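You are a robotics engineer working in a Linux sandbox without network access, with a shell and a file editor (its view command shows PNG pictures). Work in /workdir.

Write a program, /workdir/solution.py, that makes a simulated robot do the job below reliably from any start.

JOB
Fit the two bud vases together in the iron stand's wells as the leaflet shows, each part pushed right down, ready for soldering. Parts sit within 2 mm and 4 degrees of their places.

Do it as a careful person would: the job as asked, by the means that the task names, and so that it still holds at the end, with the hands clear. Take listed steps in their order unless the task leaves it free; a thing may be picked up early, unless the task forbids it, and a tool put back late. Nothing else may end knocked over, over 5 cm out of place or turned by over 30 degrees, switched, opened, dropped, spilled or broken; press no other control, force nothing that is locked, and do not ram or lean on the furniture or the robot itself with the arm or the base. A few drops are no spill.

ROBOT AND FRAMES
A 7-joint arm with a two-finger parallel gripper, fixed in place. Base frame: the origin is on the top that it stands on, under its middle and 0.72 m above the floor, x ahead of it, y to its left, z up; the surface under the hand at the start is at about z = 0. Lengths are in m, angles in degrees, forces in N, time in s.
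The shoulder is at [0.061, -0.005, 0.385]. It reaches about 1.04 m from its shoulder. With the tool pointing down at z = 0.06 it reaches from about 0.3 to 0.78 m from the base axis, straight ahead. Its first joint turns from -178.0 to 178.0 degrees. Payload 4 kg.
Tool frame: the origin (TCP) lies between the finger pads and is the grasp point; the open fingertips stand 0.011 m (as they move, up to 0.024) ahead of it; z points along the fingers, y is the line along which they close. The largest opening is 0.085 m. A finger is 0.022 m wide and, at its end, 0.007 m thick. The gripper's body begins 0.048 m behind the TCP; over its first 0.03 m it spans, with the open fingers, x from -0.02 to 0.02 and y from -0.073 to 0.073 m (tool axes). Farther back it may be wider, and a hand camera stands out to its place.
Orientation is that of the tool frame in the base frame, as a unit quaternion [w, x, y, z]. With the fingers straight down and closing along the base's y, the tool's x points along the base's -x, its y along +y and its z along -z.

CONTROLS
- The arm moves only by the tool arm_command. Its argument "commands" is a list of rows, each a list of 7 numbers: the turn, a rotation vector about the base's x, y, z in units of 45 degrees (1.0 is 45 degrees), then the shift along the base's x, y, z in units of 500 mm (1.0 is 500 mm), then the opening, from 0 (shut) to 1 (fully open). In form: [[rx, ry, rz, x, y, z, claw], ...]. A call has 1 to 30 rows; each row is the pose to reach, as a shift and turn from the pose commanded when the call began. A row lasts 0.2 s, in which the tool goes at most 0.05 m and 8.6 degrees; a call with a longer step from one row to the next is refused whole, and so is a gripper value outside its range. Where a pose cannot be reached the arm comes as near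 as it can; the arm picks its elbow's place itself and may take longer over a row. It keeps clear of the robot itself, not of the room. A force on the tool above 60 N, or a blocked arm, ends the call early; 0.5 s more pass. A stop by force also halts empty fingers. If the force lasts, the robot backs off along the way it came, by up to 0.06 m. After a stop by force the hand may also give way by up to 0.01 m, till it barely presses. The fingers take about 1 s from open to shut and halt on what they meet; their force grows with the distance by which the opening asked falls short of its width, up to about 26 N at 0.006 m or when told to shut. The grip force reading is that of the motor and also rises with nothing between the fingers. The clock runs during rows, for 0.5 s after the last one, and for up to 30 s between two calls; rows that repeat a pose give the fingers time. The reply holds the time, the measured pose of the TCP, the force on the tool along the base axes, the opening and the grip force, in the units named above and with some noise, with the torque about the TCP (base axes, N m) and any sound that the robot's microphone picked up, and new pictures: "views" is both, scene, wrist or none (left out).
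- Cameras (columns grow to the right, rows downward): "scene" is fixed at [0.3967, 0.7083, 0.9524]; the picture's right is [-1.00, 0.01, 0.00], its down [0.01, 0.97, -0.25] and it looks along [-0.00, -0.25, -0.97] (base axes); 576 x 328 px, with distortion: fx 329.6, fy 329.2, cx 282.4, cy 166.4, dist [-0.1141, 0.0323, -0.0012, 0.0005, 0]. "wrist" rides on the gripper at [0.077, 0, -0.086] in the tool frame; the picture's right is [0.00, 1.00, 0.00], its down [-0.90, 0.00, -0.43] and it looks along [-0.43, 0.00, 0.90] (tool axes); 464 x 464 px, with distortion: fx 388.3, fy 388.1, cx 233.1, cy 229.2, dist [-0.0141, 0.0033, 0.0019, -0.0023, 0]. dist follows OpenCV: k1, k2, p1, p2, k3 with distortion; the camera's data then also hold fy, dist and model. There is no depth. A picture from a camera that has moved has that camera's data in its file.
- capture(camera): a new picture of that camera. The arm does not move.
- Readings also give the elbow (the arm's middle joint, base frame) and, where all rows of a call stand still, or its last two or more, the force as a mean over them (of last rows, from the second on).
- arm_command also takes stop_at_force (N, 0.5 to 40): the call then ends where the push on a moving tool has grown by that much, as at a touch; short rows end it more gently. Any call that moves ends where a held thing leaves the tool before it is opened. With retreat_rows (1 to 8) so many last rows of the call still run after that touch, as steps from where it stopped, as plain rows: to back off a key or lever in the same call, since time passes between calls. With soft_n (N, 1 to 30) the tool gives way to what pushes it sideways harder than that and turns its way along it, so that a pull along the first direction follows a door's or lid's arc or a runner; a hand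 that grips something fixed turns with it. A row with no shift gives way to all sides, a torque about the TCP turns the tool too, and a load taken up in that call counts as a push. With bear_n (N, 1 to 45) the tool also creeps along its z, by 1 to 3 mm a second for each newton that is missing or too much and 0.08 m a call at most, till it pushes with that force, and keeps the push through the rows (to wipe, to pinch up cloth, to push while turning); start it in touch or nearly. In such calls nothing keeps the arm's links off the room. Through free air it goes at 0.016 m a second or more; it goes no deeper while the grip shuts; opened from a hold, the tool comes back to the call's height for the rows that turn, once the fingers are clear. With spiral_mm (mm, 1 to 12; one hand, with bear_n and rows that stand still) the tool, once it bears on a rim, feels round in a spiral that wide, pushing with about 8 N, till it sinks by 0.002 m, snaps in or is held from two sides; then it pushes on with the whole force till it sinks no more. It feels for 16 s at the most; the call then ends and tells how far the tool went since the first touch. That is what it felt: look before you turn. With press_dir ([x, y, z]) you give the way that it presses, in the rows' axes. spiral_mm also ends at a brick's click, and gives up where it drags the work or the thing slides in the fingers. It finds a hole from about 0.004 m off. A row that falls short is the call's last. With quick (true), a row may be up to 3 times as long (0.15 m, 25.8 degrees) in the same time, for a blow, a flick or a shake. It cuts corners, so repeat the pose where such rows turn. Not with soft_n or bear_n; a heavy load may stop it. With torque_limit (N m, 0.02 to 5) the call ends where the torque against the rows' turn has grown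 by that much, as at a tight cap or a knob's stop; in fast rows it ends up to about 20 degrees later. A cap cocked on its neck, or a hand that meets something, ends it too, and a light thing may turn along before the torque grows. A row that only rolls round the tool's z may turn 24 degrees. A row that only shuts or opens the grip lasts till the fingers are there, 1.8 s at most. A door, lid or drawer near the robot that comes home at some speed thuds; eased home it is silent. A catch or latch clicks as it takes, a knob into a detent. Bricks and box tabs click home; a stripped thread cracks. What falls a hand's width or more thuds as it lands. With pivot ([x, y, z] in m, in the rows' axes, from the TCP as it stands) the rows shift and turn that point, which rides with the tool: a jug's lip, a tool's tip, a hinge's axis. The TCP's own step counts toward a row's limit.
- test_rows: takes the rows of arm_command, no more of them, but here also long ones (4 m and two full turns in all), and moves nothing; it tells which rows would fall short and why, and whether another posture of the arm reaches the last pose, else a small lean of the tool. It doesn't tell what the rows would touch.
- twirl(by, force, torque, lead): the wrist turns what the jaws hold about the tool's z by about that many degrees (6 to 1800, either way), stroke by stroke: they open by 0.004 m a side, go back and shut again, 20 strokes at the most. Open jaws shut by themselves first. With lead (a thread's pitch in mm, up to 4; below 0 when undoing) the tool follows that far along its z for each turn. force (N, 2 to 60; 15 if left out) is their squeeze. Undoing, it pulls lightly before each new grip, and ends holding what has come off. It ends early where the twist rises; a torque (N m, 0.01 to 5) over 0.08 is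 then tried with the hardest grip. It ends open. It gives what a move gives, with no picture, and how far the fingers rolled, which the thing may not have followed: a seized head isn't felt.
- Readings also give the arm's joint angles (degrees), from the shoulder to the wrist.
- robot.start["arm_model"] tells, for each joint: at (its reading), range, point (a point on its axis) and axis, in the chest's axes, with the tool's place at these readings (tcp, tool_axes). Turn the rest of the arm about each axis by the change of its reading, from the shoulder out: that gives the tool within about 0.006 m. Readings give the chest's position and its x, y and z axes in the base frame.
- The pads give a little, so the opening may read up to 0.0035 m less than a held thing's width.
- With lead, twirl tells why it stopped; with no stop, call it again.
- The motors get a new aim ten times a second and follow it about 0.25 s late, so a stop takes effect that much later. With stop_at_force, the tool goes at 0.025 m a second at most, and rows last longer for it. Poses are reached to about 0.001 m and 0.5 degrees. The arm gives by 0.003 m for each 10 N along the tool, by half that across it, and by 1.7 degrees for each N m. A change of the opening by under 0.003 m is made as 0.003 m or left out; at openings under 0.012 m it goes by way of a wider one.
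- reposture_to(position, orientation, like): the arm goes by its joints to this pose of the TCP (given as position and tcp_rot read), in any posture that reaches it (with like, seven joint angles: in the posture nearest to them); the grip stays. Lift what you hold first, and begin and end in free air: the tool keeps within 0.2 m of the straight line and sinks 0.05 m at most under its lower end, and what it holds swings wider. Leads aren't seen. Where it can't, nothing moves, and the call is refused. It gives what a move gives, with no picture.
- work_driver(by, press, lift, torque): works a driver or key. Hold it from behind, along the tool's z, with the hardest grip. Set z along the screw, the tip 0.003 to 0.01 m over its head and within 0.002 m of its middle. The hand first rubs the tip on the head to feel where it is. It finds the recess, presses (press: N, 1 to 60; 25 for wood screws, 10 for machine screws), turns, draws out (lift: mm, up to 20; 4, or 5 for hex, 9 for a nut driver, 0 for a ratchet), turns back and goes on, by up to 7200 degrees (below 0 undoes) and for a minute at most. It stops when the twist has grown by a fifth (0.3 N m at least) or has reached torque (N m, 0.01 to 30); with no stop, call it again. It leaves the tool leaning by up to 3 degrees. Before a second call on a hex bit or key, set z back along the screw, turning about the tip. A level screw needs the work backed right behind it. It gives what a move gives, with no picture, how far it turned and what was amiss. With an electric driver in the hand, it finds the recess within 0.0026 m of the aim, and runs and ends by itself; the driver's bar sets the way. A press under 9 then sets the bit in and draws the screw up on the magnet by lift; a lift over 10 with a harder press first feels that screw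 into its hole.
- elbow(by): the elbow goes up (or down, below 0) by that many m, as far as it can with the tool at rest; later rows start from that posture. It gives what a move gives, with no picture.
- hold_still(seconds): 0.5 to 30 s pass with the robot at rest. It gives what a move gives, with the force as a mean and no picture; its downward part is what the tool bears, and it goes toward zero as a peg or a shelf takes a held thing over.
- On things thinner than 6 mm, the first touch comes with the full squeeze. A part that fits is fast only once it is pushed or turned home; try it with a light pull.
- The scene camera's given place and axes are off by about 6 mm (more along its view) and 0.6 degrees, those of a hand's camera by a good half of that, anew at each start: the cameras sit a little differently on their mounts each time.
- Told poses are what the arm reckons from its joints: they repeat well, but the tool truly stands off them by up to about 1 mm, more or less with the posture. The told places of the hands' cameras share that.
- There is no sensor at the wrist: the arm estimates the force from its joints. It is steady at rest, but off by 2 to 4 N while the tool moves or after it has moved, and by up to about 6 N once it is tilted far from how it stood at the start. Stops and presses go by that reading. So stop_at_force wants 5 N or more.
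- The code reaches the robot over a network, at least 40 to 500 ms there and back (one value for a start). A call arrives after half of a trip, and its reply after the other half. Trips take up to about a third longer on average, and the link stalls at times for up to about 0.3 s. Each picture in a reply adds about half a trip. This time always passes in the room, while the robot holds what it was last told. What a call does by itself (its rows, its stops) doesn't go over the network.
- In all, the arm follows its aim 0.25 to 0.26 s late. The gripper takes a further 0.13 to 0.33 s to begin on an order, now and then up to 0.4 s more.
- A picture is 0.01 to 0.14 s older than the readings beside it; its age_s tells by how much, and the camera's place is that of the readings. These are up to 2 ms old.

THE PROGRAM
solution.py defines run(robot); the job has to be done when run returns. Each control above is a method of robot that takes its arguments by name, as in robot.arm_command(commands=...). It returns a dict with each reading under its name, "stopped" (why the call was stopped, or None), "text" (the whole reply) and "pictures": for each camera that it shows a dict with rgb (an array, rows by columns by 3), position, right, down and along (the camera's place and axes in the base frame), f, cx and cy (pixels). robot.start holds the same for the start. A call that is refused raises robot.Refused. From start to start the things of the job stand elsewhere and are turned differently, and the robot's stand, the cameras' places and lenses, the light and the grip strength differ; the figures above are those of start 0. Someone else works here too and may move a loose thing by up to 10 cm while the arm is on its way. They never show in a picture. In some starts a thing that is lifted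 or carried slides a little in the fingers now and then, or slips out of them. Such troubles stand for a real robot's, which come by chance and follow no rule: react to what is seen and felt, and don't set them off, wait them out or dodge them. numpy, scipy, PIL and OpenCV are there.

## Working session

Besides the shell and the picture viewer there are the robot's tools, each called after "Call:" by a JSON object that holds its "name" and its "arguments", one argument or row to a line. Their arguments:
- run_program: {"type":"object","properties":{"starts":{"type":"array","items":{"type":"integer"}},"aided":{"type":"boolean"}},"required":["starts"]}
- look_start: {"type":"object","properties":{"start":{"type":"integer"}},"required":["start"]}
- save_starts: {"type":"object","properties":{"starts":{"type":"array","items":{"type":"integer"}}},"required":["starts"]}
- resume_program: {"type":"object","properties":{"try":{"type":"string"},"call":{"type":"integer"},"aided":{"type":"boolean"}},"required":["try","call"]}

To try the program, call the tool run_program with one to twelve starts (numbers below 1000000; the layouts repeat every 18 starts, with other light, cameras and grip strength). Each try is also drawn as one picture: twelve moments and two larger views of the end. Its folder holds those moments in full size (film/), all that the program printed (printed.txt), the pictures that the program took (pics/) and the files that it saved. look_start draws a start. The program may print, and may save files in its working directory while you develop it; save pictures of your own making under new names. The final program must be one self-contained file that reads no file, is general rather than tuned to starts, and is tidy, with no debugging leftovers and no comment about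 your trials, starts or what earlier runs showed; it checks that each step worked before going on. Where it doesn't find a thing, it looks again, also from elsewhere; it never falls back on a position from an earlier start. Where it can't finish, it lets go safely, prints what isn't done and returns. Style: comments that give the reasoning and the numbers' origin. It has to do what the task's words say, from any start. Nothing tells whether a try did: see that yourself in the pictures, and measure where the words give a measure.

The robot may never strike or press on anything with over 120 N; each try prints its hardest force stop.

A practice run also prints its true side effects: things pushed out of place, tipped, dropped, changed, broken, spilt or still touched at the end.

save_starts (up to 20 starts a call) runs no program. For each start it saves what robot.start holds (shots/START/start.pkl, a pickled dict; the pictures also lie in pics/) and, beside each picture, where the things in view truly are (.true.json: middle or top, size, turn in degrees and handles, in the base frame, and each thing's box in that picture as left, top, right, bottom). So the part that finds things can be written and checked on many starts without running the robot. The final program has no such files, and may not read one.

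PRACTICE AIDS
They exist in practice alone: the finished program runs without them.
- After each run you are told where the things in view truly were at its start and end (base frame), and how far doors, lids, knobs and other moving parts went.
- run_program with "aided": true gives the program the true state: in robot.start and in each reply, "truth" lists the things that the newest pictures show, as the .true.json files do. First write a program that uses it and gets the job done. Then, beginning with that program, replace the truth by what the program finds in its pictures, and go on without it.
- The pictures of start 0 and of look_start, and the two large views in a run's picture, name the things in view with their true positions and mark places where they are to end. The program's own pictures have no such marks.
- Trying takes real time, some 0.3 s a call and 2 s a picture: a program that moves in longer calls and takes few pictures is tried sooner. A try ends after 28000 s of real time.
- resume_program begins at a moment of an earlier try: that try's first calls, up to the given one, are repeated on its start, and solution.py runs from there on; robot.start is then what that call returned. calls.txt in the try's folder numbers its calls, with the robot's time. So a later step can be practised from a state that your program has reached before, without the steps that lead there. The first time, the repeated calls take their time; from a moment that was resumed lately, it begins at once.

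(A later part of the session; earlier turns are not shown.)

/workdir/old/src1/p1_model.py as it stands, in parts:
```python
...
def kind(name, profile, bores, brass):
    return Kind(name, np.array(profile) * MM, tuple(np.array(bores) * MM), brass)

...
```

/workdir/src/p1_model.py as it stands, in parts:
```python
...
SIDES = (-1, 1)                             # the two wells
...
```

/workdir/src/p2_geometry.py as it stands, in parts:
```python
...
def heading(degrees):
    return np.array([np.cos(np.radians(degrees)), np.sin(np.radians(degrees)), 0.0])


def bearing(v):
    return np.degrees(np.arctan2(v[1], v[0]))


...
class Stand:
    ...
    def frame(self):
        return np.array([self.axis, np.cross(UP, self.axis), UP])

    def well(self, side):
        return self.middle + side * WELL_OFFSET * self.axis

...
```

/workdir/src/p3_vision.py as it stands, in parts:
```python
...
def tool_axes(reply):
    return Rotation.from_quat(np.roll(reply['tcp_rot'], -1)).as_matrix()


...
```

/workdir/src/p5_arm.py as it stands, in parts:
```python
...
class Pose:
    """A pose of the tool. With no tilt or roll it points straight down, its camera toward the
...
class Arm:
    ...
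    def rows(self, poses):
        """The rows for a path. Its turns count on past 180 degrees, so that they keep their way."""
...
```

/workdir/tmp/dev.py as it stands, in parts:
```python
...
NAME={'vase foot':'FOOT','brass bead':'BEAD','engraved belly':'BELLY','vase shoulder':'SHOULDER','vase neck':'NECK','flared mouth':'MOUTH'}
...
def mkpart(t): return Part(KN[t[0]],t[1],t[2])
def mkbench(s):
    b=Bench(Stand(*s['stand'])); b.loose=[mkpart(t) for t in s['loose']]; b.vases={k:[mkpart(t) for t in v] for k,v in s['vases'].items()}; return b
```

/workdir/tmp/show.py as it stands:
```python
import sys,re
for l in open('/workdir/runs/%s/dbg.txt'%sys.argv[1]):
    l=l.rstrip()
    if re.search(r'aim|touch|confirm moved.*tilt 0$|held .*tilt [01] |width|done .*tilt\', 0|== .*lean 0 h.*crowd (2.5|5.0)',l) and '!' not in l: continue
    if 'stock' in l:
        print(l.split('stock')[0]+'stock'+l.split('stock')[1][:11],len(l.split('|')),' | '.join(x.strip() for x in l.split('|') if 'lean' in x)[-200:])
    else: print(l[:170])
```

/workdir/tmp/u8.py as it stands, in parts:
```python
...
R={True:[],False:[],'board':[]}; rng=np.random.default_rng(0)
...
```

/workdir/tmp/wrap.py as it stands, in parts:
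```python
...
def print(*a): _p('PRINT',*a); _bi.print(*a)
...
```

Call:
{"name": "run_program", "arguments": {
  "starts": [18,19,20,21,22,23,24,25,26,27,28,32],
  "aided": true
}}

```text
start 18: the program ran to its end; ended at 866 s after 496 calls; force stops 0; side effects: none; picture: runs/017_start18/film.png
truly, at the start (base frame, m): vase foot middle [0.487, 0.446, 0.036], turned -149.0 degrees; vase foot middle [0.321, 0.618, 0.036], turned -114.0 degrees; brass bead middle [0.414, 0.472, 0.017], turned -48.0 degrees; brass bead middle [0.216, 0.583, 0.017], turned 135.0 degrees; engraved belly middle [0.445, 0.247, 0.055], turned 135.0 degrees; engraved belly middle [0.127, 0.566, 0.055], turned 135.0 degrees; vase shoulder middle [0.328, 0.338, 0.036], turned 5.0 degrees; vase shoulder middle [0.195, 0.471, 0.036], turned 97.0 degrees; brass bead middle [0.421, 0.378, 0.017], turned 135.0 degrees; brass bead middle [0.233, 0.534, 0.017], turned 166.0 degrees; vase neck middle [0.39, 0.508, 0.035], turned 49.0 degrees; vase neck middle [0.169, 0.607, 0.035], turned 28.0 degrees; flared mouth middle [0.548, 0.35, 0.026], turned 135.0 degrees; flared mouth middle [0.235, 0.648, 0.026], turned 20.0 degrees; bud vase leaflet middle [0.19, 0.217, 0.133], turned 142.0 degrees; holding cord middle [-0.334, 0.558, 0.186]
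truly, at the end (base frame, m): vase foot middle [0.368, 0.425, 0.052], turned -59.0 degrees; vase foot middle [0.304, 0.488, 0.052], turned 147.0 degrees; brass bead middle [0.368, 0.425, 0.061], turned 12.0 degrees; brass bead middle [0.305, 0.488, 0.178], turned -4.0 degrees; engraved belly middle [0.304, 0.488, 0.108], turned 95.0 degrees; engraved belly middle [0.368, 0.425, 0.108], turned 175.0 degrees; vase shoulder middle [0.368, 0.424, 0.168], turned 26.0 degrees; vase shoulder middle [0.305, 0.488, 0.168], turned -62.0 degrees; brass bead middle [0.305, 0.488, 0.061], turned -15.0 degrees; brass bead middle [0.368, 0.425, 0.178], turned 140.0 degrees; vase neck middle [0.368, 0.424, 0.205], turned 139.0 degrees; vase neck middle [0.305, 0.488, 0.205], turned -102.0 degrees; flared mouth middle [0.305, 0.488, 0.233], turned 56.0 degrees; flared mouth middle [0.368, 0.424, 0.233], turned 71.0 degrees; iron soldering stand middle [0.336, 0.456, 0.023], turned 135.0 degrees; vase parts board middle [0.336, 0.456, 0.01], turned 135.0 degrees
Setback: a bead is not where it was.
Both vases are fitted.

start 19: the program ran to its end; ended at 833 s after 470 calls; force stops 0; side effects: none; picture: runs/017_start19/film.png
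truly, at the start (base frame, m): vase foot middle [0.49, 0.432, 0.036], turned 162.0 degrees; vase foot middle [0.239, 0.591, 0.036], turned 145.0 degrees; brass bead middle [0.463, 0.336, 0.017], turned 135.0 degrees; brass bead middle [0.303, 0.375, 0.017], turned 109.0 degrees; engraved belly middle [0.436, 0.502, 0.055], turned 55.0 degrees; engraved belly middle [0.231, 0.414, 0.055], turned 137.0 degrees; vase shoulder middle [0.363, 0.31, 0.036], turned 141.0 degrees; vase shoulder middle [0.166, 0.477, 0.036], turned -78.0 degrees; brass bead middle [0.451, 0.287, 0.017], turned 59.0 degrees; brass bead middle [0.126, 0.539, 0.017], turned -157.0 degrees; vase neck middle [0.437, 0.225, 0.035], turned 178.0 degrees; vase neck middle [0.35, 0.575, 0.035], turned -156.0 degrees; flared mouth middle [0.53, 0.356, 0.026], turned 125.0 degrees; flared mouth middle [0.258, 0.681, 0.026], turned 156.0 degrees; bud vase leaflet middle [0.161, 0.233, 0.133], turned 140.0 degrees; holding cord middle [-0.334, 0.558, 0.186]
truly, at the end (base frame, m): vase foot middle [0.305, 0.488, 0.052], turned 22.0 degrees; vase foot middle [0.368, 0.425, 0.052], turned -165.0 degrees; brass bead middle [0.305, 0.488, 0.061], turned 45.0 degrees; brass bead middle [0.368, 0.425, 0.061], turned -101.0 degrees; engraved belly middle [0.368, 0.425, 0.108], turned 145.0 degrees; engraved belly middle [0.305, 0.488, 0.108], turned -32.0 degrees; vase shoulder middle [0.368, 0.425, 0.168], turned -69.0 degrees; vase shoulder middle [0.305, 0.488, 0.168], turned 102.0 degrees; brass bead middle [0.368, 0.425, 0.178], turned 149.0 degrees; brass bead middle [0.305, 0.487, 0.178], turned 62.0 degrees; vase neck middle [0.304, 0.488, 0.205], turned 159.0 degrees; vase neck middle [0.368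, 0.424, 0.205], turned -66.0 degrees; flared mouth middle [0.368, 0.425, 0.233], turned -135.0 degrees; flared mouth middle [0.304, 0.488, 0.233], turned 16.0 degrees; iron soldering stand middle [0.336, 0.456, 0.023], turned 135.0 degrees; vase parts board middle [0.336, 0.456, 0.01], turned 135.0 degrees
Both vases are fitted.

start 20: the program ran to its end; ended at 850 s after 473 calls; force stops 0; side effects: none; picture: runs/017_start20/film.png
truly, at the start (base frame, m): vase foot middle [0.41, 0.194, 0.036], turned -22.0 degrees; vase foot middle [0.612, 0.279, 0.036], turned -150.0 degrees; brass bead middle [0.488, -0.09, 0.017], turned 118.0 degrees; brass bead middle [0.515, 0.31, 0.017], turned 90.0 degrees; engraved belly middle [0.402, -0.117, 0.055], turned -135.0 degrees; engraved belly middle [0.44, 0.36, 0.055], turned 90.0 degrees; vase shoulder middle [0.418, 0.03, 0.036], turned 125.0 degrees; vase shoulder middle [0.44, 0.275, 0.036], turned 90.0 degrees; brass bead middle [0.578, 0.159, 0.017], turned -2.0 degrees; brass bead middle [0.529, 0.247, 0.017], turned 117.0 degrees; vase neck middle [0.515, 0.018, 0.035], turned 180.0 degrees; vase neck middle [0.555, 0.352, 0.035], turned -152.0 degrees; flared mouth middle [0.585, -0.09, 0.026], turned 90.0 degrees; flared mouth middle [0.616, 0.383, 0.026], turned -117.0 degrees; water dish middle [0.642, -0.255, 0.028], turned 90.0 degrees; hand brush middle [0.395, -0.275, 0.039], turned -174.0 degrees
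truly, at the end (base frame, m): vase foot middle [0.511, 0.09, 0.052], turned -12.0 degrees; vase foot middle [0.511, 0.18, 0.052], turned 79.0 degrees; brass bead middle [0.511, 0.18, 0.178], turned 27.0 degrees; brass bead middle [0.511, 0.089, 0.178], turned 131.0 degrees; engraved belly middle [0.511, 0.179, 0.108], turned -150.0 degrees; engraved belly middle [0.511, 0.09, 0.108], turned 132.0 degrees; vase shoulder middle [0.511, 0.09, 0.168], turned 147.0 degrees; vase shoulder middle [0.511, 0.18, 0.168], turned -51.0 degrees; brass bead middle [0.511, 0.18, 0.061], turned -97.0 degrees; brass bead middle [0.511, 0.09, 0.061], turned 150.0 degrees; vase neck middle [0.511, 0.09, 0.205], turned -51.0 degrees; vase neck middle [0.511, 0.18, 0.205], turned 78.0 degrees; flared mouth middle [0.511, 0.09, 0.233], turned -170.0 degrees; flared mouth middle [0.511, 0.18, 0.233], turned 93.0 degrees; iron soldering stand middle [0.51, 0.135, 0.023], turned 90.0 degrees; vase parts board middle [0.51, 0.135, 0.01], turned 90.0 degrees
Both vases are fitted.

start 21: the program ran to its end; ended at 887 s after 505 calls; force stops 0; side effects: none; picture: runs/017_start21/film.png
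truly, at the start (base frame, m): vase foot middle [0.459, 0.484, 0.036], turned 39.0 degrees; vase foot middle [0.274, 0.621, 0.036], turned 35.0 degrees; brass bead middle [0.48, 0.398, 0.017], turned 90.0 degrees; brass bead middle [0.359, 0.584, 0.017], turned -15.0 degrees; engraved belly middle [0.48, 0.264, 0.055], turned 16.0 degrees; engraved belly middle [0.311, 0.373, 0.055], turned -130.0 degrees; vase shoulder middle [0.385, 0.308, 0.036], turned 135.0 degrees; vase shoulder middle [0.171, 0.465, 0.036], turned 52.0 degrees; brass bead middle [0.459, 0.35, 0.017], turned -69.0 degrees; brass bead middle [0.379, 0.533, 0.017], turned 122.0 degrees; vase neck middle [0.231, 0.417, 0.035], turned -178.0 degrees; vase neck middle [0.225, 0.499, 0.035], turned 169.0 degrees; flared mouth middle [0.548, 0.35, 0.026], turned 135.0 degrees; flared mouth middle [0.105, 0.583, 0.026], turned -35.0 degrees; bud vase leaflet middle [0.138, 0.254, 0.133], turned 129.0 degrees; iron soldering stand middle [0.336, 0.456, 0.023], turned 135.0 degrees
truly, at the end (base frame, m): vase foot middle [0.368, 0.425, 0.052], turned 119.0 degrees; vase foot middle [0.304, 0.489, 0.052], turned -65.0 degrees; brass bead middle [0.368, 0.425, 0.178], turned 180.0 degrees; brass bead middle [0.305, 0.489, 0.061], turned -105.0 degrees; engraved belly middle [0.304, 0.489, 0.108], turned -82.0 degrees; engraved belly middle [0.368, 0.425, 0.108], turned -90.0 degrees; vase shoulder middle [0.368, 0.425, 0.168], turned -84.0 degrees; vase shoulder middle [0.304, 0.488, 0.168], turned -78.0 degrees; brass bead middle [0.304, 0.488, 0.178], turned -89.0 degrees; brass bead middle [0.367, 0.425, 0.061], turned 172.0 degrees; vase neck middle [0.304, 0.488, 0.205], turned -48.0 degrees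; vase neck middle [0.368, 0.425, 0.205], turned 89.0 degrees; flared mouth middle [0.367, 0.425, 0.233], turned -125.0 degrees; flared mouth middle [0.304, 0.488, 0.233], turned 175.0 degrees; iron soldering stand middle [0.336, 0.456, 0.023], turned 135.0 degrees; vase parts board middle [0.336, 0.456, 0.01], turned 135.0 degrees
Setback: a belly is not where it was.
Setback: a belly is not where it was.
Both vases are fitted.

start 22: the program ran to its end; ended at 814 s after 468 calls; force stops 0; side effects: none; picture: runs/017_start22/film.png
truly, at the start (base frame, m): vase foot middle [0.293, 0.35, 0.036], turned -40.0 degrees; vase foot middle [0.31, 0.624, 0.036], turned -142.0 degrees; brass bead middle [0.252, 0.446, 0.017], turned -136.0 degrees; brass bead middle [0.384, 0.51, 0.017], turned 29.0 degrees; engraved belly middle [0.521, 0.422, 0.055], turned -52.0 degrees; engraved belly middle [0.103, 0.546, 0.055], turned 54.0 degrees; vase shoulder middle [0.441, 0.471, 0.036], turned 67.0 degrees; vase shoulder middle [0.203, 0.493, 0.036], turned 135.0 degrees; brass bead middle [0.495, 0.327, 0.017], turned 140.0 degrees; brass bead middle [0.214, 0.588, 0.017], turned 129.0 degrees; vase neck middle [0.402, 0.284, 0.035], turned 27.0 degrees; vase neck middle [0.173, 0.626, 0.035], turned 135.0 degrees; flared mouth middle [0.562, 0.357, 0.026], turned 180.0 degrees; flared mouth middle [0.23, 0.668, 0.026], turned 135.0 degrees; iron soldering stand middle [0.336, 0.456, 0.023], turned 135.0 degrees; vase parts board middle [0.336, 0.456, 0.01], turned 135.0 degrees
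truly, at the end (base frame, m): vase foot middle [0.368, 0.425, 0.052], turned -39.0 degrees; vase foot middle [0.305, 0.488, 0.052], turned 119.0 degrees; brass bead middle [0.368, 0.424, 0.061], turned -76.0 degrees; brass bead middle [0.305, 0.488, 0.061], turned -71.0 degrees; engraved belly middle [0.368, 0.425, 0.108], turned 38.0 degrees; engraved belly middle [0.304, 0.488, 0.108], turned -116.0 degrees; vase shoulder middle [0.368, 0.424, 0.168], turned 147.0 degrees; vase shoulder middle [0.304, 0.488, 0.168], turned -25.0 degrees; brass bead middle [0.304, 0.488, 0.178], turned 2.0 degrees; brass bead middle [0.368, 0.425, 0.178], turned 170.0 degrees; vase neck middle [0.368, 0.424, 0.205], turned 167.0 degrees; vase neck middle [0.304, 0.488, 0.205], turned -26.0 degrees; flared mouth middle [0.304, 0.488, 0.233], turned 100.0 degrees; flared mouth middle [0.368, 0.424, 0.233], turned -175.0 degrees; iron soldering stand middle [0.336, 0.456, 0.023], turned 135.0 degrees; vase parts board middle [0.336, 0.456, 0.01], turned 135.0 degrees
Both vases are fitted.

start 23: the program ran to its end; ended at 830 s after 496 calls; force stops 0; side effects: none; picture: runs/017_start23/film.png
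truly, at the start (base frame, m): vase foot middle [0.661, -0.072, 0.036], turned -94.0 degrees; vase foot middle [0.661, 0.241, 0.036], turned -55.0 degrees; brass bead middle [0.584, -0.027, 0.017], turned 46.0 degrees; brass bead middle [0.627, 0.113, 0.017], turned 171.0 degrees; engraved belly middle [0.658, -0.169, 0.055], turned 51.0 degrees; engraved belly middle [0.556, 0.298, 0.055], turned -79.0 degrees; vase shoulder middle [0.508, -0.041, 0.036], turned 2.0 degrees; vase shoulder middle [0.469, 0.243, 0.036], turned -150.0 degrees; brass bead middle [0.638, 0.163, 0.017], turned 139.0 degrees; brass bead middle [0.565, 0.2, 0.017], turned 90.0 degrees; vase neck middle [0.565, -0.15, 0.035], turned 90.0 degrees; vase neck middle [0.493, 0.145, 0.035], turned 149.0 degrees; flared mouth middle [0.67, 0.012, 0.026], turned -89.0 degrees; flared mouth middle [0.635, 0.31, 0.026], turned 90.0 degrees; iron soldering stand middle [0.56, 0.085, 0.023], turned 90.0 degrees; vase parts board middle [0.56, 0.085, 0.01], turned 90.0 degrees
truly, at the end (base frame, m): vase foot middle [0.561, 0.13, 0.052], turned 176.0 degrees; vase foot middle [0.561, 0.04, 0.052], turned 25.0 degrees; brass bead middle [0.56, 0.04, 0.178], turned -164.0 degrees; brass bead middle [0.56, 0.04, 0.061], turned -119.0 degrees; engraved belly middle [0.561, 0.131, 0.108], turned -39.0 degrees; engraved belly middle [0.561, 0.04, 0.108], turned -59.0 degrees; vase shoulder middle [0.56, 0.04, 0.168], turned 92.0 degrees; vase shoulder middle [0.56, 0.131, 0.168], turned 50.0 degrees; brass bead middle [0.56, 0.13, 0.178], turned -13.0 degrees; brass bead middle [0.561, 0.13, 0.061], turned -60.0 degrees; vase neck middle [0.56, 0.13, 0.205], turned 0.0 degrees; vase neck middle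 [0.56, 0.04, 0.205], turned 70.0 degrees; flared mouth middle [0.56, 0.04, 0.233], turned 1.0 degrees; flared mouth middle [0.56, 0.13, 0.233], turned -120.0 degrees; iron soldering stand middle [0.56, 0.085, 0.023], turned 90.0 degrees; vase parts board middle [0.56, 0.085, 0.01], turned 90.0 degrees
Setback: a neck has to be put down elsewhere first.
Both vases are fitted.

start 24: the program ran to its end; ended at 941 s after 568 calls; force stops 0; side effects: none; picture: runs/017_start24/film.png
truly, at the start (base frame, m): vase foot middle [0.537, 0.34, 0.036], turned -42.0 degrees; vase foot middle [0.272, 0.626, 0.036], turned 149.0 degrees; brass bead middle [0.517, 0.258, 0.017], turned -134.0 degrees; brass bead middle [0.293, 0.366, 0.017], turned -8.0 degrees; engraved belly middle [0.474, 0.165, 0.055], turned -41.0 degrees; engraved belly middle [0.163, 0.53, 0.055], turned 135.0 degrees; vase shoulder middle [0.421, 0.272, 0.036], turned 135.0 degrees; vase shoulder middle [0.223, 0.47, 0.036], turned 135.0 degrees; brass bead middle [0.35, 0.572, 0.017], turned 23.0 degrees; brass bead middle [0.31, 0.53, 0.017], turned 101.0 degrees; vase neck middle [0.334, 0.317, 0.035], turned -1.0 degrees; vase neck middle [0.187, 0.592, 0.035], turned -70.0 degrees; flared mouth middle [0.575, 0.275, 0.026], turned -30.0 degrees; flared mouth middle [0.424, 0.492, 0.026], turned -94.0 degrees; iron soldering stand middle [0.371, 0.421, 0.023], turned 135.0 degrees; vase parts board middle [0.371, 0.421, 0.01], turned 135.0 degrees
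truly, at the end (base frame, m): vase foot middle [0.403, 0.389, 0.052], turned 63.0 degrees; vase foot middle [0.34, 0.453, 0.052], turned 18.0 degrees; brass bead middle [0.34, 0.453, 0.178], turned -175.0 degrees; brass bead middle [0.34, 0.453, 0.061], turned -149.0 degrees; engraved belly middle [0.34, 0.453, 0.108], turned -37.0 degrees; engraved belly middle [0.404, 0.389, 0.108], turned 177.0 degrees; vase shoulder middle [0.403, 0.389, 0.168], turned -84.0 degrees; vase shoulder middle [0.34, 0.453, 0.168], turned -6.0 degrees; brass bead middle [0.403, 0.389, 0.178], turned 114.0 degrees; brass bead middle [0.404, 0.389, 0.061], turned 150.0 degrees; vase neck middle [0.403, 0.389, 0.205], turned -40.0 degrees; vase neck middle [0.34, 0.453, 0.205], turned 140.0 degrees; flared mouth middle [0.34, 0.453, 0.233], turned -71.0 degrees; flared mouth middle [0.403, 0.389, 0.233], turned -4.0 degrees; iron soldering stand middle [0.371, 0.421, 0.023], turned 135.0 degrees; vase parts board middle [0.371, 0.421, 0.01], turned 135.0 degrees
Setback: the arm stopped in row 4: the held thing left the tool; the commanded pose is now the measured one.
Setback: a foot is not where it was.
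Setback: the arm stopped in row 4: the held thing left the tool; the commanded pose is now the measured one.
Setback: the arm stopped in row 3: the held thing left the tool; the commanded pose is now the measured one.
Both vases are fitted.

start 25: the program ran to its end; ended at 906 s after 488 calls; force stops 0; side effects: none; picture: runs/017_start25/film.png
truly, at the start (base frame, m): vase foot middle [0.465, 0.455, 0.036], turned -108.0 degrees; vase foot middle [0.252, 0.588, 0.036], turned -20.0 degrees; brass bead middle [0.39, 0.296, 0.017], turned -162.0 degrees; brass bead middle [0.17, 0.581, 0.017], turned 49.0 degrees; engraved belly middle [0.457, 0.226, 0.055], turned -39.0 degrees; engraved belly middle [0.144, 0.502, 0.055], turned -19.0 degrees; vase shoulder middle [0.572, 0.363, 0.036], turned 176.0 degrees; vase shoulder middle [0.223, 0.434, 0.036], turned 6.0 degrees; brass bead middle [0.397, 0.361, 0.017], turned -25.0 degrees; brass bead middle [0.334, 0.316, 0.017], turned -31.0 degrees; vase neck middle [0.521, 0.282, 0.035], turned 123.0 degrees; vase neck middle [0.374, 0.559, 0.035], turned 154.0 degrees; flared mouth middle [0.299, 0.364, 0.026], turned -121.0 degrees; flared mouth middle [0.23, 0.668, 0.026], turned 135.0 degrees; bud vase leaflet middle [0.184, 0.195, 0.133], turned 131.0 degrees; iron soldering stand middle [0.336, 0.456, 0.023], turned 135.0 degrees
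truly, at the end (base frame, m): vase foot middle [0.368, 0.424, 0.052], turned -18.0 degrees; vase foot middle [0.305, 0.488, 0.052], turned -150.0 degrees; brass bead middle [0.368, 0.424, 0.178], turned -23.0 degrees; brass bead middle [0.305, 0.489, 0.178], turned -50.0 degrees; engraved belly middle [0.305, 0.488, 0.108], turned -79.0 degrees; engraved belly middle [0.368, 0.424, 0.108], turned -9.0 degrees; vase shoulder middle [0.305, 0.489, 0.168], turned 97.0 degrees; vase shoulder middle [0.368, 0.424, 0.168], turned -24.0 degrees; brass bead middle [0.305, 0.488, 0.061], turned -108.0 degrees; brass bead middle [0.368, 0.425, 0.061], turned 19.0 degrees; vase neck middle [0.305, 0.489, 0.205], turned 85.0 degrees; vase neck middle [0.368, 0.424, 0.205], turned -116.0 degrees; flared mouth middle [0.368, 0.424, 0.233], turned -162.0 degrees; flared mouth middle [0.305, 0.489, 0.233], turned 14.0 degrees; iron soldering stand middle [0.336, 0.456, 0.023], turned 135.0 degrees; vase parts board middle [0.336, 0.456, 0.01], turned 135.0 degrees
Setback: a bead is not where it was.
Both vases are fitted.

start 26: the program ran to its end; ended at 822 s after 499 calls; force stops 0; side effects: none; picture: runs/017_start26/film.png
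truly, at the start (base frame, m): vase foot middle [0.477, 0.395, 0.036], turned -173.0 degrees; vase foot middle [0.25, 0.551, 0.036], turned -50.0 degrees; brass bead middle [0.374, 0.333, 0.017], turned -119.0 degrees; brass bead middle [0.38, 0.484, 0.017], turned 171.0 degrees; engraved belly middle [0.41, 0.212, 0.055], turned 135.0 degrees; engraved belly middle [0.32, 0.51, 0.055], turned -43.0 degrees; vase shoulder middle [0.35, 0.272, 0.036], turned 135.0 degrees; vase shoulder middle [0.083, 0.533, 0.036], turned -28.0 degrees; brass bead middle [0.475, 0.277, 0.017], turned 20.0 degrees; brass bead middle [0.231, 0.368, 0.017], turned 155.0 degrees; vase neck middle [0.303, 0.334, 0.035], turned 59.0 degrees; vase neck middle [0.191, 0.526, 0.035], turned -130.0 degrees; flared mouth middle [0.513, 0.315, 0.026], turned 135.0 degrees; flared mouth middle [0.153, 0.477, 0.026], turned 162.0 degrees; bud vase leaflet middle [0.158, 0.204, 0.133], turned 138.0 degrees; iron soldering stand middle [0.301, 0.421, 0.023], turned 135.0 degrees
truly, at the end (base frame, m): vase foot middle [0.269, 0.453, 0.052], turned 97.0 degrees; vase foot middle [0.333, 0.389, 0.052], turned -21.0 degrees; brass bead middle [0.332, 0.389, 0.061], turned -89.0 degrees; brass bead middle [0.333, 0.389, 0.178], turned -170.0 degrees; engraved belly middle [0.269, 0.453, 0.108], turned 95.0 degrees; engraved belly middle [0.332, 0.389, 0.108], turned 47.0 degrees; vase shoulder middle [0.333, 0.389, 0.168], turned -84.0 degrees; vase shoulder middle [0.269, 0.453, 0.168], turned -168.0 degrees; brass bead middle [0.269, 0.453, 0.178], turned -69.0 degrees; brass bead middle [0.269, 0.453, 0.061], turned 5.0 degrees; vase neck middle [0.269, 0.452, 0.205], turned -41.0 degrees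; vase neck middle [0.333, 0.388, 0.205], turned -80.0 degrees; flared mouth middle [0.269, 0.453, 0.233], turned 45.0 degrees; flared mouth middle [0.333, 0.388, 0.233], turned -148.0 degrees; iron soldering stand middle [0.301, 0.421, 0.023], turned 135.0 degrees; vase parts board middle [0.301, 0.421, 0.01], turned 135.0 degrees
Setback: a neck has to be put down elsewhere first.
Both vases are fitted.

start 27: the program ran to its end; ended at 833 s after 489 calls; force stops 0; side effects: none; picture: runs/017_start27/film.png
truly, at the start (base frame, m): vase foot middle [0.606, 0.061, 0.036], turned -33.0 degrees; vase foot middle [0.585, 0.27, 0.036], turned 90.0 degrees; brass bead middle [0.422, 0.083, 0.017], turned -56.0 degrees; brass bead middle [0.424, 0.345, 0.017], turned -91.0 degrees; engraved belly middle [0.401, -0.083, 0.055], turned 43.0 degrees; engraved belly middle [0.49, 0.371, 0.055], turned -169.0 degrees; vase shoulder middle [0.502, 0.003, 0.036], turned 60.0 degrees; vase shoulder middle [0.418, 0.27, 0.036], turned -134.0 degrees; brass bead middle [0.42, 0.192, 0.017], turned -98.0 degrees; brass bead middle [0.518, 0.282, 0.017], turned -13.0 degrees; vase neck middle [0.575, -0.039, 0.035], turned -143.0 degrees; vase neck middle [0.607, 0.203, 0.035], turned 92.0 degrees; flared mouth middle [0.553, -0.121, 0.026], turned 117.0 degrees; flared mouth middle [0.585, 0.36, 0.026], turned 90.0 degrees; bud vase leaflet middle [0.235, 0.155, 0.133], turned 91.0 degrees; iron soldering stand middle [0.51, 0.135, 0.023], turned 90.0 degrees
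truly, at the end (base frame, m): vase foot middle [0.51, 0.09, 0.052], turned 47.0 degrees; vase foot middle [0.511, 0.18, 0.052], turned -9.0 degrees; brass bead middle [0.51, 0.09, 0.061], turned -26.0 degrees; brass bead middle [0.511, 0.18, 0.178], turned 119.0 degrees; engraved belly middle [0.51, 0.18, 0.108], turned 43.0 degrees; engraved belly middle [0.51, 0.09, 0.108], turned 19.0 degrees; vase shoulder middle [0.51, 0.09, 0.168], turned 110.0 degrees; vase shoulder middle [0.511, 0.18, 0.168], turned 66.0 degrees; brass bead middle [0.511, 0.18, 0.061], turned 122.0 degrees; brass bead middle [0.51, 0.091, 0.178], turned 36.0 degrees; vase neck middle [0.511, 0.18, 0.205], turned 127.0 degrees; vase neck middle [0.51, 0.09, 0.205], turned 142.0 degrees; flared mouth middle [0.511, 0.18, 0.233], turned 97.0 degrees; flared mouth middle [0.51, 0.09, 0.233], turned 140.0 degrees; iron soldering stand middle [0.51, 0.135, 0.023], turned 90.0 degrees; vase parts board middle [0.51, 0.135, 0.01], turned 90.0 degrees
Setback: a belly is not where it was.
Both vases are fitted.

start 28: the program ran to its end; ended at 828 s after 470 calls; force stops 0; side effects: none; picture: runs/017_start28/film.png
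truly, at the start (base frame, m): vase foot middle [0.595, 0.073, 0.036], turned 74.0 degrees; vase foot middle [0.61, 0.32, 0.036], turned -10.0 degrees; brass bead middle [0.617, -0.121, 0.017], turned -162.0 degrees; brass bead middle [0.498, 0.302, 0.017], turned 155.0 degrees; engraved belly middle [0.44, -0.09, 0.055], turned 90.0 degrees; engraved belly middle [0.434, 0.391, 0.055], turned 176.0 degrees; vase shoulder middle [0.529, -0.068, 0.036], turned 21.0 degrees; vase shoulder middle [0.44, 0.275, 0.036], turned 90.0 degrees; brass bead middle [0.549, 0.004, 0.017], turned -39.0 degrees; brass bead middle [0.445, 0.196, 0.017], turned -5.0 degrees; vase neck middle [0.62, 0.005, 0.035], turned 156.0 degrees; vase neck middle [0.532, 0.362, 0.035], turned -134.0 degrees; flared mouth middle [0.6, 0.143, 0.026], turned -175.0 degrees; flared mouth middle [0.609, 0.394, 0.026], turned 163.0 degrees; bud vase leaflet middle [0.241, 0.118, 0.133], turned 96.0 degrees; iron soldering stand middle [0.51, 0.135, 0.023], turned 90.0 degrees
truly, at the end (base frame, m): vase foot middle [0.51, 0.09, 0.052], turned 153.0 degrees; vase foot middle [0.51, 0.18, 0.052], turned -140.0 degrees; brass bead middle [0.51, 0.18, 0.178], turned 178.0 degrees; brass bead middle [0.51, 0.09, 0.178], turned -156.0 degrees; engraved belly middle [0.51, 0.09, 0.108], turned -130.0 degrees; engraved belly middle [0.51, 0.18, 0.108], turned 36.0 degrees; vase shoulder middle [0.51, 0.18, 0.168], turned -58.0 degrees; vase shoulder middle [0.51, 0.09, 0.168], turned 130.0 degrees; brass bead middle [0.51, 0.18, 0.061], turned 163.0 degrees; brass bead middle [0.51, 0.09, 0.061], turned 84.0 degrees; vase neck middle [0.51, 0.09, 0.205], turned -115.0 degrees; vase neck middle [0.51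, 0.18, 0.205], turned 85.0 degrees; flared mouth middle [0.51, 0.09, 0.233], turned -115.0 degrees; flared mouth middle [0.51, 0.179, 0.233], turned 3.0 degrees; iron soldering stand middle [0.51, 0.135, 0.023], turned 90.0 degrees; vase parts board middle [0.51, 0.135, 0.01], turned 90.0 degrees
Both vases are fitted.

start 32: the program ran to its end; ended at 1011 s after 547 calls; force stops 0; side effects: none; picture: runs/017_start32/film.png
truly, at the start (base frame, m): vase foot middle [0.47, 0.39, 0.036], turned -115.0 degrees; vase foot middle [0.293, 0.605, 0.036], turned 135.0 degrees; brass bead middle [0.273, 0.392, 0.017], turned 83.0 degrees; brass bead middle [0.216, 0.583, 0.017], turned 135.0 degrees; engraved belly middle [0.459, 0.227, 0.055], turned 18.0 degrees; engraved belly middle [0.092, 0.576, 0.055], turned -136.0 degrees; vase shoulder middle [0.368, 0.291, 0.036], turned -138.0 degrees; vase shoulder middle [0.141, 0.513, 0.036], turned 96.0 degrees; brass bead middle [0.441, 0.448, 0.017], turned 14.0 degrees; brass bead middle [0.364, 0.565, 0.017], turned -74.0 degrees; vase neck middle [0.52, 0.424, 0.035], turned 146.0 degrees; vase neck middle [0.231, 0.45, 0.035], turned 158.0 degrees; flared mouth middle [0.532, 0.351, 0.026], turned -32.0 degrees; flared mouth middle [0.226, 0.684, 0.026], turned 144.0 degrees; bud vase leaflet middle [0.151, 0.224, 0.133], turned 136.0 degrees; iron soldering stand middle [0.336, 0.456, 0.023], turned 135.0 degrees
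truly, at the end (base frame, m): vase foot middle [0.368, 0.424, 0.052], turned -25.0 degrees; vase foot middle [0.305, 0.488, 0.052], turned 11.0 degrees; brass bead middle [0.369, 0.425, 0.178], turned 54.0 degrees; brass bead middle [0.305, 0.488, 0.178], turned 37.0 degrees; engraved belly middle [0.368, 0.424, 0.108], turned 158.0 degrees; engraved belly middle [0.305, 0.488, 0.108], turned 64.0 degrees; vase shoulder middle [0.368, 0.424, 0.168], turned 22.0 degrees; vase shoulder middle [0.304, 0.488, 0.168], turned -64.0 degrees; brass bead middle [0.368, 0.424, 0.061], turned 104.0 degrees; brass bead middle [0.305, 0.488, 0.061], turned -164.0 degrees; vase neck middle [0.304, 0.488, 0.205], turned 57.0 degrees; vase neck middle [0.368, 0.424, 0.205], turned 128.0 degrees; flared mouth middle [0.368, 0.424, 0.233], turned 57.0 degrees; flared mouth middle [0.305, 0.488, 0.233], turned 4.0 degrees; iron soldering stand middle [0.336, 0.456, 0.023], turned 135.0 degrees; vase parts board middle [0.336, 0.456, 0.01], turned 135.0 degrees
Setback: the arm stopped in row 4: the held thing left the tool; the commanded pose is now the measured one.
Setback: the arm stopped in row 4: the held thing left the tool; the commanded pose is now the measured one.
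Setback: a bead is not where it was.
Both vases are fitted.
```

```bash
cd /workdir && cat > tmp/chk.py <<'E'
import sys,glob,pickle,numpy as np
Z={'vase foot':[.0515],'brass bead':[.0607,.1777],'engraved belly':[.1082],'vase shoulder':[.1677],'vase neck':[.2052],'flared mouth':[.2327]}
for d in sorted(glob.glob('/workdir/runs/%s_start*'%sys.argv[1])):
    try: L=pickle.load(open(d+'/log.pkl','rb'))
    except Exception: print(d,'no log'); continue
    last={}; st=None
    for t,l,s in L:
        for x in l.get('truth',[]):
            if 'stand' in x['name']: st=x
    a=np.radians(st['yaw']); c=np.array(st['centre'][:2]); W=[c+k*.045*np.array([np.cos(a),np.sin(a)]) for k in (-1,1)]
    for t,l,s in L[-2:]:
        for x in l.get('truth',[]):
            if x['name'] in Z:
                w=int(np.argmin([np.linalg.norm(x['centre'][:2]-q) for q in W])); z=min(Z[x['name']],key=lambda z:abs(z-x['centre'][2]))
                last[x['name'],w,z]=(np.linalg.norm(x['centre'][:2]-W[w])*1e3,abs(z-x['centre'][2])*1e3,x['tilt'])
    e=np.array(list(last.values())); print(d[-12:],len(last),'max xy %.1f z %.1f tilt %d'%tuple(e.max(0)))
E
python3 tmp/chk.py 017; for s in 21 24 32 23; do echo "### $s"; python3 tmp/show.py 017_start$s; done
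```

```text
/017_start18 14 max xy 0.8 z 0.5 tilt 0
/017_start19 14 max xy 1.2 z 0.5 tilt 0
/017_start20 14 max xy 1.4 z 0.5 tilt 0
/017_start21 14 max xy 1.4 z 0.5 tilt 0
/017_start22 14 max xy 0.8 z 0.5 tilt 0
/017_start23 14 max xy 1.4 z 0.5 tilt 0
/017_start24 14 max xy 1.2 z 0.5 tilt 0
/017_start25 14 max xy 1.4 z 0.5 tilt 0
/017_start26 14 max xy 1.2 z 0.5 tilt 0
/017_start27 14 max xy 1.0 z 0.5 tilt 0
/017_start28 14 max xy 1.0 z 0.5 tilt 0
/017_start32 14 max xy 1.4 z 0.5 tilt 0
### 21
  31.6 #13 calibrate [336.  456.1  34. ] 134.92 [0.81, 0.8, 0.9, 0.8, 0.79, 0.85] [[0.336, 0.456, 0.023]]
  46.5 #20 stock True 9s be 14 
 312.5 #185 PRINT Setback: a belly is not where it was.
 326.1 #192 stock True 3s mo 9 
 336.9 #195 PRINT Setback: a belly is not where it was.
 349.1 #202 stock True 32s m 9 bel 0.76 [-195   18   34] lean 77
 405.7 #213 stock True 1s mo 9 bel 0.74 [-195   17   34] lean 78
 405.7 #214 == belly [-195.   17.   34.] lean 78 h 71 yaw 34 tilt -30 roll 0 ov 11.0 open 80 crowd 1.0
 414.6 #216   confirm moved [-0.2  0.3  0.2] like 0.76 err [-0.2 -1.   0. ] tilt 78
 414.6 #217 == belly [-195.   17.   34.] lean 78 h 71 yaw 34 tilt -30 roll 0 ov 11.0 open 80 crowd 1.0
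 420.5 #220   confirm moved [-0.4 -0.3 -0.3] like 0.73 err [-0.5 -0.7  0.1] tilt 78
 424.5 #223   confirm moved [-0.1 -0.1  0.1] like 0.72 err [-0.6 -0.6  0.4] tilt 78
 428.2 #226   held [0.2 0.  9.4] lean 77.6 like 0.72 err [-0.5 -0.3  0.2] tilt 78 z 25.1 F [0.6, -1.7, 0.0]
 617.1 #344 == bead [-162.   12.   17.] lean 0 h 5 yaw -70 tilt 0 roll 0 ov 3.0 open 46 crowd 1.0
 887.2 #505 PRINT Both vases are fitted.
 887.2 #505 cpu 118
### 24
  32.7 #14 calibrate [371.  420.9  34. ] 135.05 [0.78, 0.75, 0.89, 0.72, 0.7, 0.78] [[0.371, 0.421, 0.023]]
  46.9 #21 stock True 9s mo 14 
  79.3 #37   ! stopped stopped in row 4: the held thing left the tool; the commanded pose is  [ -0.3  -0.5 -12.4] [-1.4, 0.2, -1.8] {}
  79.3 #37 PRINT Setback: the arm stopped in row 4: the held thing left the tool; the commanded pose is now the measured one.
  93.1 #45 stock True 3s mo 14 
 158.5 #83 PRINT Setback: a foot is not where it was.
 174.8 #91 stock True 2s mo 13 
 401.0 #237   ! stopped stopped in row 4: the held thing left the tool; the commanded pose is  [-0.3  0.2 -7.2] [1.3, 0.2, -1.8] {}
 401.0 #237 PRINT Setback: the arm stopped in row 4: the held thing left the tool; the commanded pose is now the measured one.
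 415.6 #245 stock True 3s mo 9 
 740.0 #450   ! stopped stopped in row 3: the held thing left the tool; the commanded pose is  [-0.4  0.3  1.1] [0.2, 0.3, 1.7] {}
 740.0 #450 PRINT Setback: the arm stopped in row 3: the held thing left the tool; the commanded pose is now the measured one.
 754.9 #458   ! set down [250.7 621.1 111.5] 75 0
 770.4 #466 stock True 2s mo 3 
 941.5 #568 PRINT Both vases are fitted.
 941.5 #568 cpu 93
### 32
  34.7 #14 calibrate [336.  456.2  34. ] 135.07 [0.8, 0.77, 0.91, 0.76, 0.79, 0.87] [[0.336, 0.456, 0.023]]
  50.3 #21 stock True 10s b 14 
 139.7 #68   ! stopped stopped in row 4: the held thing left the tool; the commanded pose is  [-0.2 -0.  -2. ] [0.0, 0.1, -0.9] {}
 139.7 #68 PRINT Setback: the arm stopped in row 4: the held thing left the tool; the commanded pose is now the measured one.
 155.8 #76 stock True 3s be 13 
 181.8 #92   ! stopped stopped in row 4: the held thing left the tool; the commanded pose is  [ 0.  -0.5 -0. ] [1.5, 0.0, -0.7] {}
 181.8 #92 PRINT Setback: the arm stopped in row 4: the held thing left the tool; the commanded pose is now the measured one.
 197.8 #100 stock True 2s be 13 
 229.6 #111 stock True 2s be 13 
 696.7 #375 PRINT Setback: a bead is not where it was.
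 715.0 #383 stock True 1s be 5 
 879.4 #478 == mouth [-213.   64.   26.] lean 0 h 27 yaw -60 tilt 0 roll 0 ov 11.0 open 62 crowd 1.0
1011.0 #547 PRINT Both vases are fitted.
1011.0 #547 cpu 90
### 23
  33.4 #13 calibrate [560.2  85.5  34. ] 90.08 [0.83, 0.78, 0.92, 0.79, 0.82, 0.81] [[0.56, 0.085, 0.023]]
  47.8 #20 stock True 10s b 14 
 272.7 #159 PRINT Setback: a neck has to be put down elsewhere first.
 289.0 #167   ! set down [480.2  85.8  90.5] 0 0
 302.7 #174 stock True 2s mo 10 
 310.3 #178 == belly [213.  -4.  55.] lean 0 h 71 yaw 70 tilt 0 roll 0 ov 13.0 open 72 crowd 1.0
 760.4 #461 == mouth [225.  75.  26.] lean 0 h 27 yaw 120 tilt 0 roll 0 ov 11.0 open 62 crowd 1.0
 830.5 #496 PRINT Both vases are fitted.
 830.5 #496 cpu 82
```

```bash
cd /workdir && cat > tmp/u10.py <<'E'
exec(open('/workdir/tmp/dev.py').read())
A=[]
for d in sorted(glob.glob('/workdir/runs/017_start*')):
    L=pickle.load(open(d+'/log.pkl','rb')); rows=[]
    st=[x for t,l,s in L for x in l['truth'] if 'stand' in x['name']][0]
    for i,(t,l,s) in enumerate(L[:-1]):
        n=L[i+1]
        if s['held'] and 'inspect' in n[2]['stack']:
            b=mkbench(n[2]); P=Pose(np.array(l['position']),0); R=tool_axes(l); h=mkpart(s['held']); base=R@h.base+l['position']
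            side=min(SIDES,key=lambda k:np.linalg.norm((b.stand.well(k)-base)[:2])); w=b.stand.well(side)
            tw=np.array(st['centre'])+side*.045*heading(round(bearing(b.stand.axis)/45)*45)
            tr=lambda l:min((x for x in l['truth'] if NAME.get(x['name'])==h.kind.name.upper()),key=lambda x:np.linalg.norm(x['centre']-base))['centre']
            f=lambda v:(b.frame@v)[:2]*1e3
            try: rows.append([side,*f(base-w),*f(tr(l)-tw),*f(tr(n[1])-tw),*f(w-tw)])
            except ValueError: pass
    r=np.array(rows); A.append(r); print(d[-7:],round(b.outward),len(r),'est-well',r[:,1:3].mean(0),'true held',r[:,3:5].mean(0),'true after',r[:,5:7].mean(0),r[:,5:7].std(0),'well err',r[:,7:9].mean(0))
A=np.vstack(A)
for k in SIDES: print(k,A[A[:,0]==k].mean(0),A[A[:,0]==k].std(0))
E
python3 tmp/u10.py
```

```text
start18 45 14 est-well [-0.187  0.413] true held [-0.303  0.404] true after [-0.303  0.303] [0.442 0.44 ] well err [0.152 0.04 ]
start19 45 14 est-well [-0.034  0.357] true held [0.101 0.101] true after [0.05  0.051] [0.543 0.42 ] well err [-0.091 -0.353]
start20 0 14 est-well [0.044 0.476] true held [0.143 0.643] true after [0.    0.643] [0.534 0.61 ] well err [-0.191  0.352]
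start21 45 14 est-well [0.164 0.205] true held [0.455 0.252] true after [0.404 0.302] [0.442 0.35 ] well err [0.068 0.092]
start22 45 14 est-well [-0.142  0.26 ] true held [0.051 0.253] true after [0.101 0.202] [0.308 0.319] well err [-0.198 -0.239]
start23 0 14 est-well [-0.023  0.092] true held [0.285 0.286] true after [0.214 0.215] [0.558 0.41 ] well err [0.535 0.203]
start24 45 14 est-well [-0.023  0.165] true held [-0.354  0.252] true after [-0.303  0.303] [0.323 0.44 ] well err [-0.068 -0.044]
start25 45 14 est-well [0.178 0.164] true held [0.101 0.202] true after [-0.     0.202] [0.369 0.417] well err [-0.144  0.287]
start26 45 14 est-well [-0.004  0.07 ] true held [-0.051 -0.657] true after [-0.051 -0.657] [0.581 0.497] well err [ 0.21  -0.778]
start27 0 14 est-well [0.049 0.395] true held [-0.071  0.357] true after [0.    0.357] [0.    0.479] well err [-0.699  0.667]
start28 0 14 est-well [0.007 0.15 ] true held [-0.143 -0.143] true after [-0.143 -0.072] [0.639 0.258] well err [-0.049 -0.579]
start32 45 14 est-well [-0.131  0.18 ] true held [-0.     0.202] true after [-0.101  0.101] [0.339 0.451] well err [0.085 0.134]
-1 [-1.    -0.054  0.266 -0.022  0.085 -0.018  0.088 -0.032 -0.008] [0.    0.311 0.451 0.639 0.626 0.465 0.538 0.282 0.384]
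1 [ 1.     0.038  0.222  0.058  0.274 -0.003  0.237 -0.032 -0.028] [0.    0.315 0.313 0.608 0.502 0.52  0.503 0.282 0.404]
```

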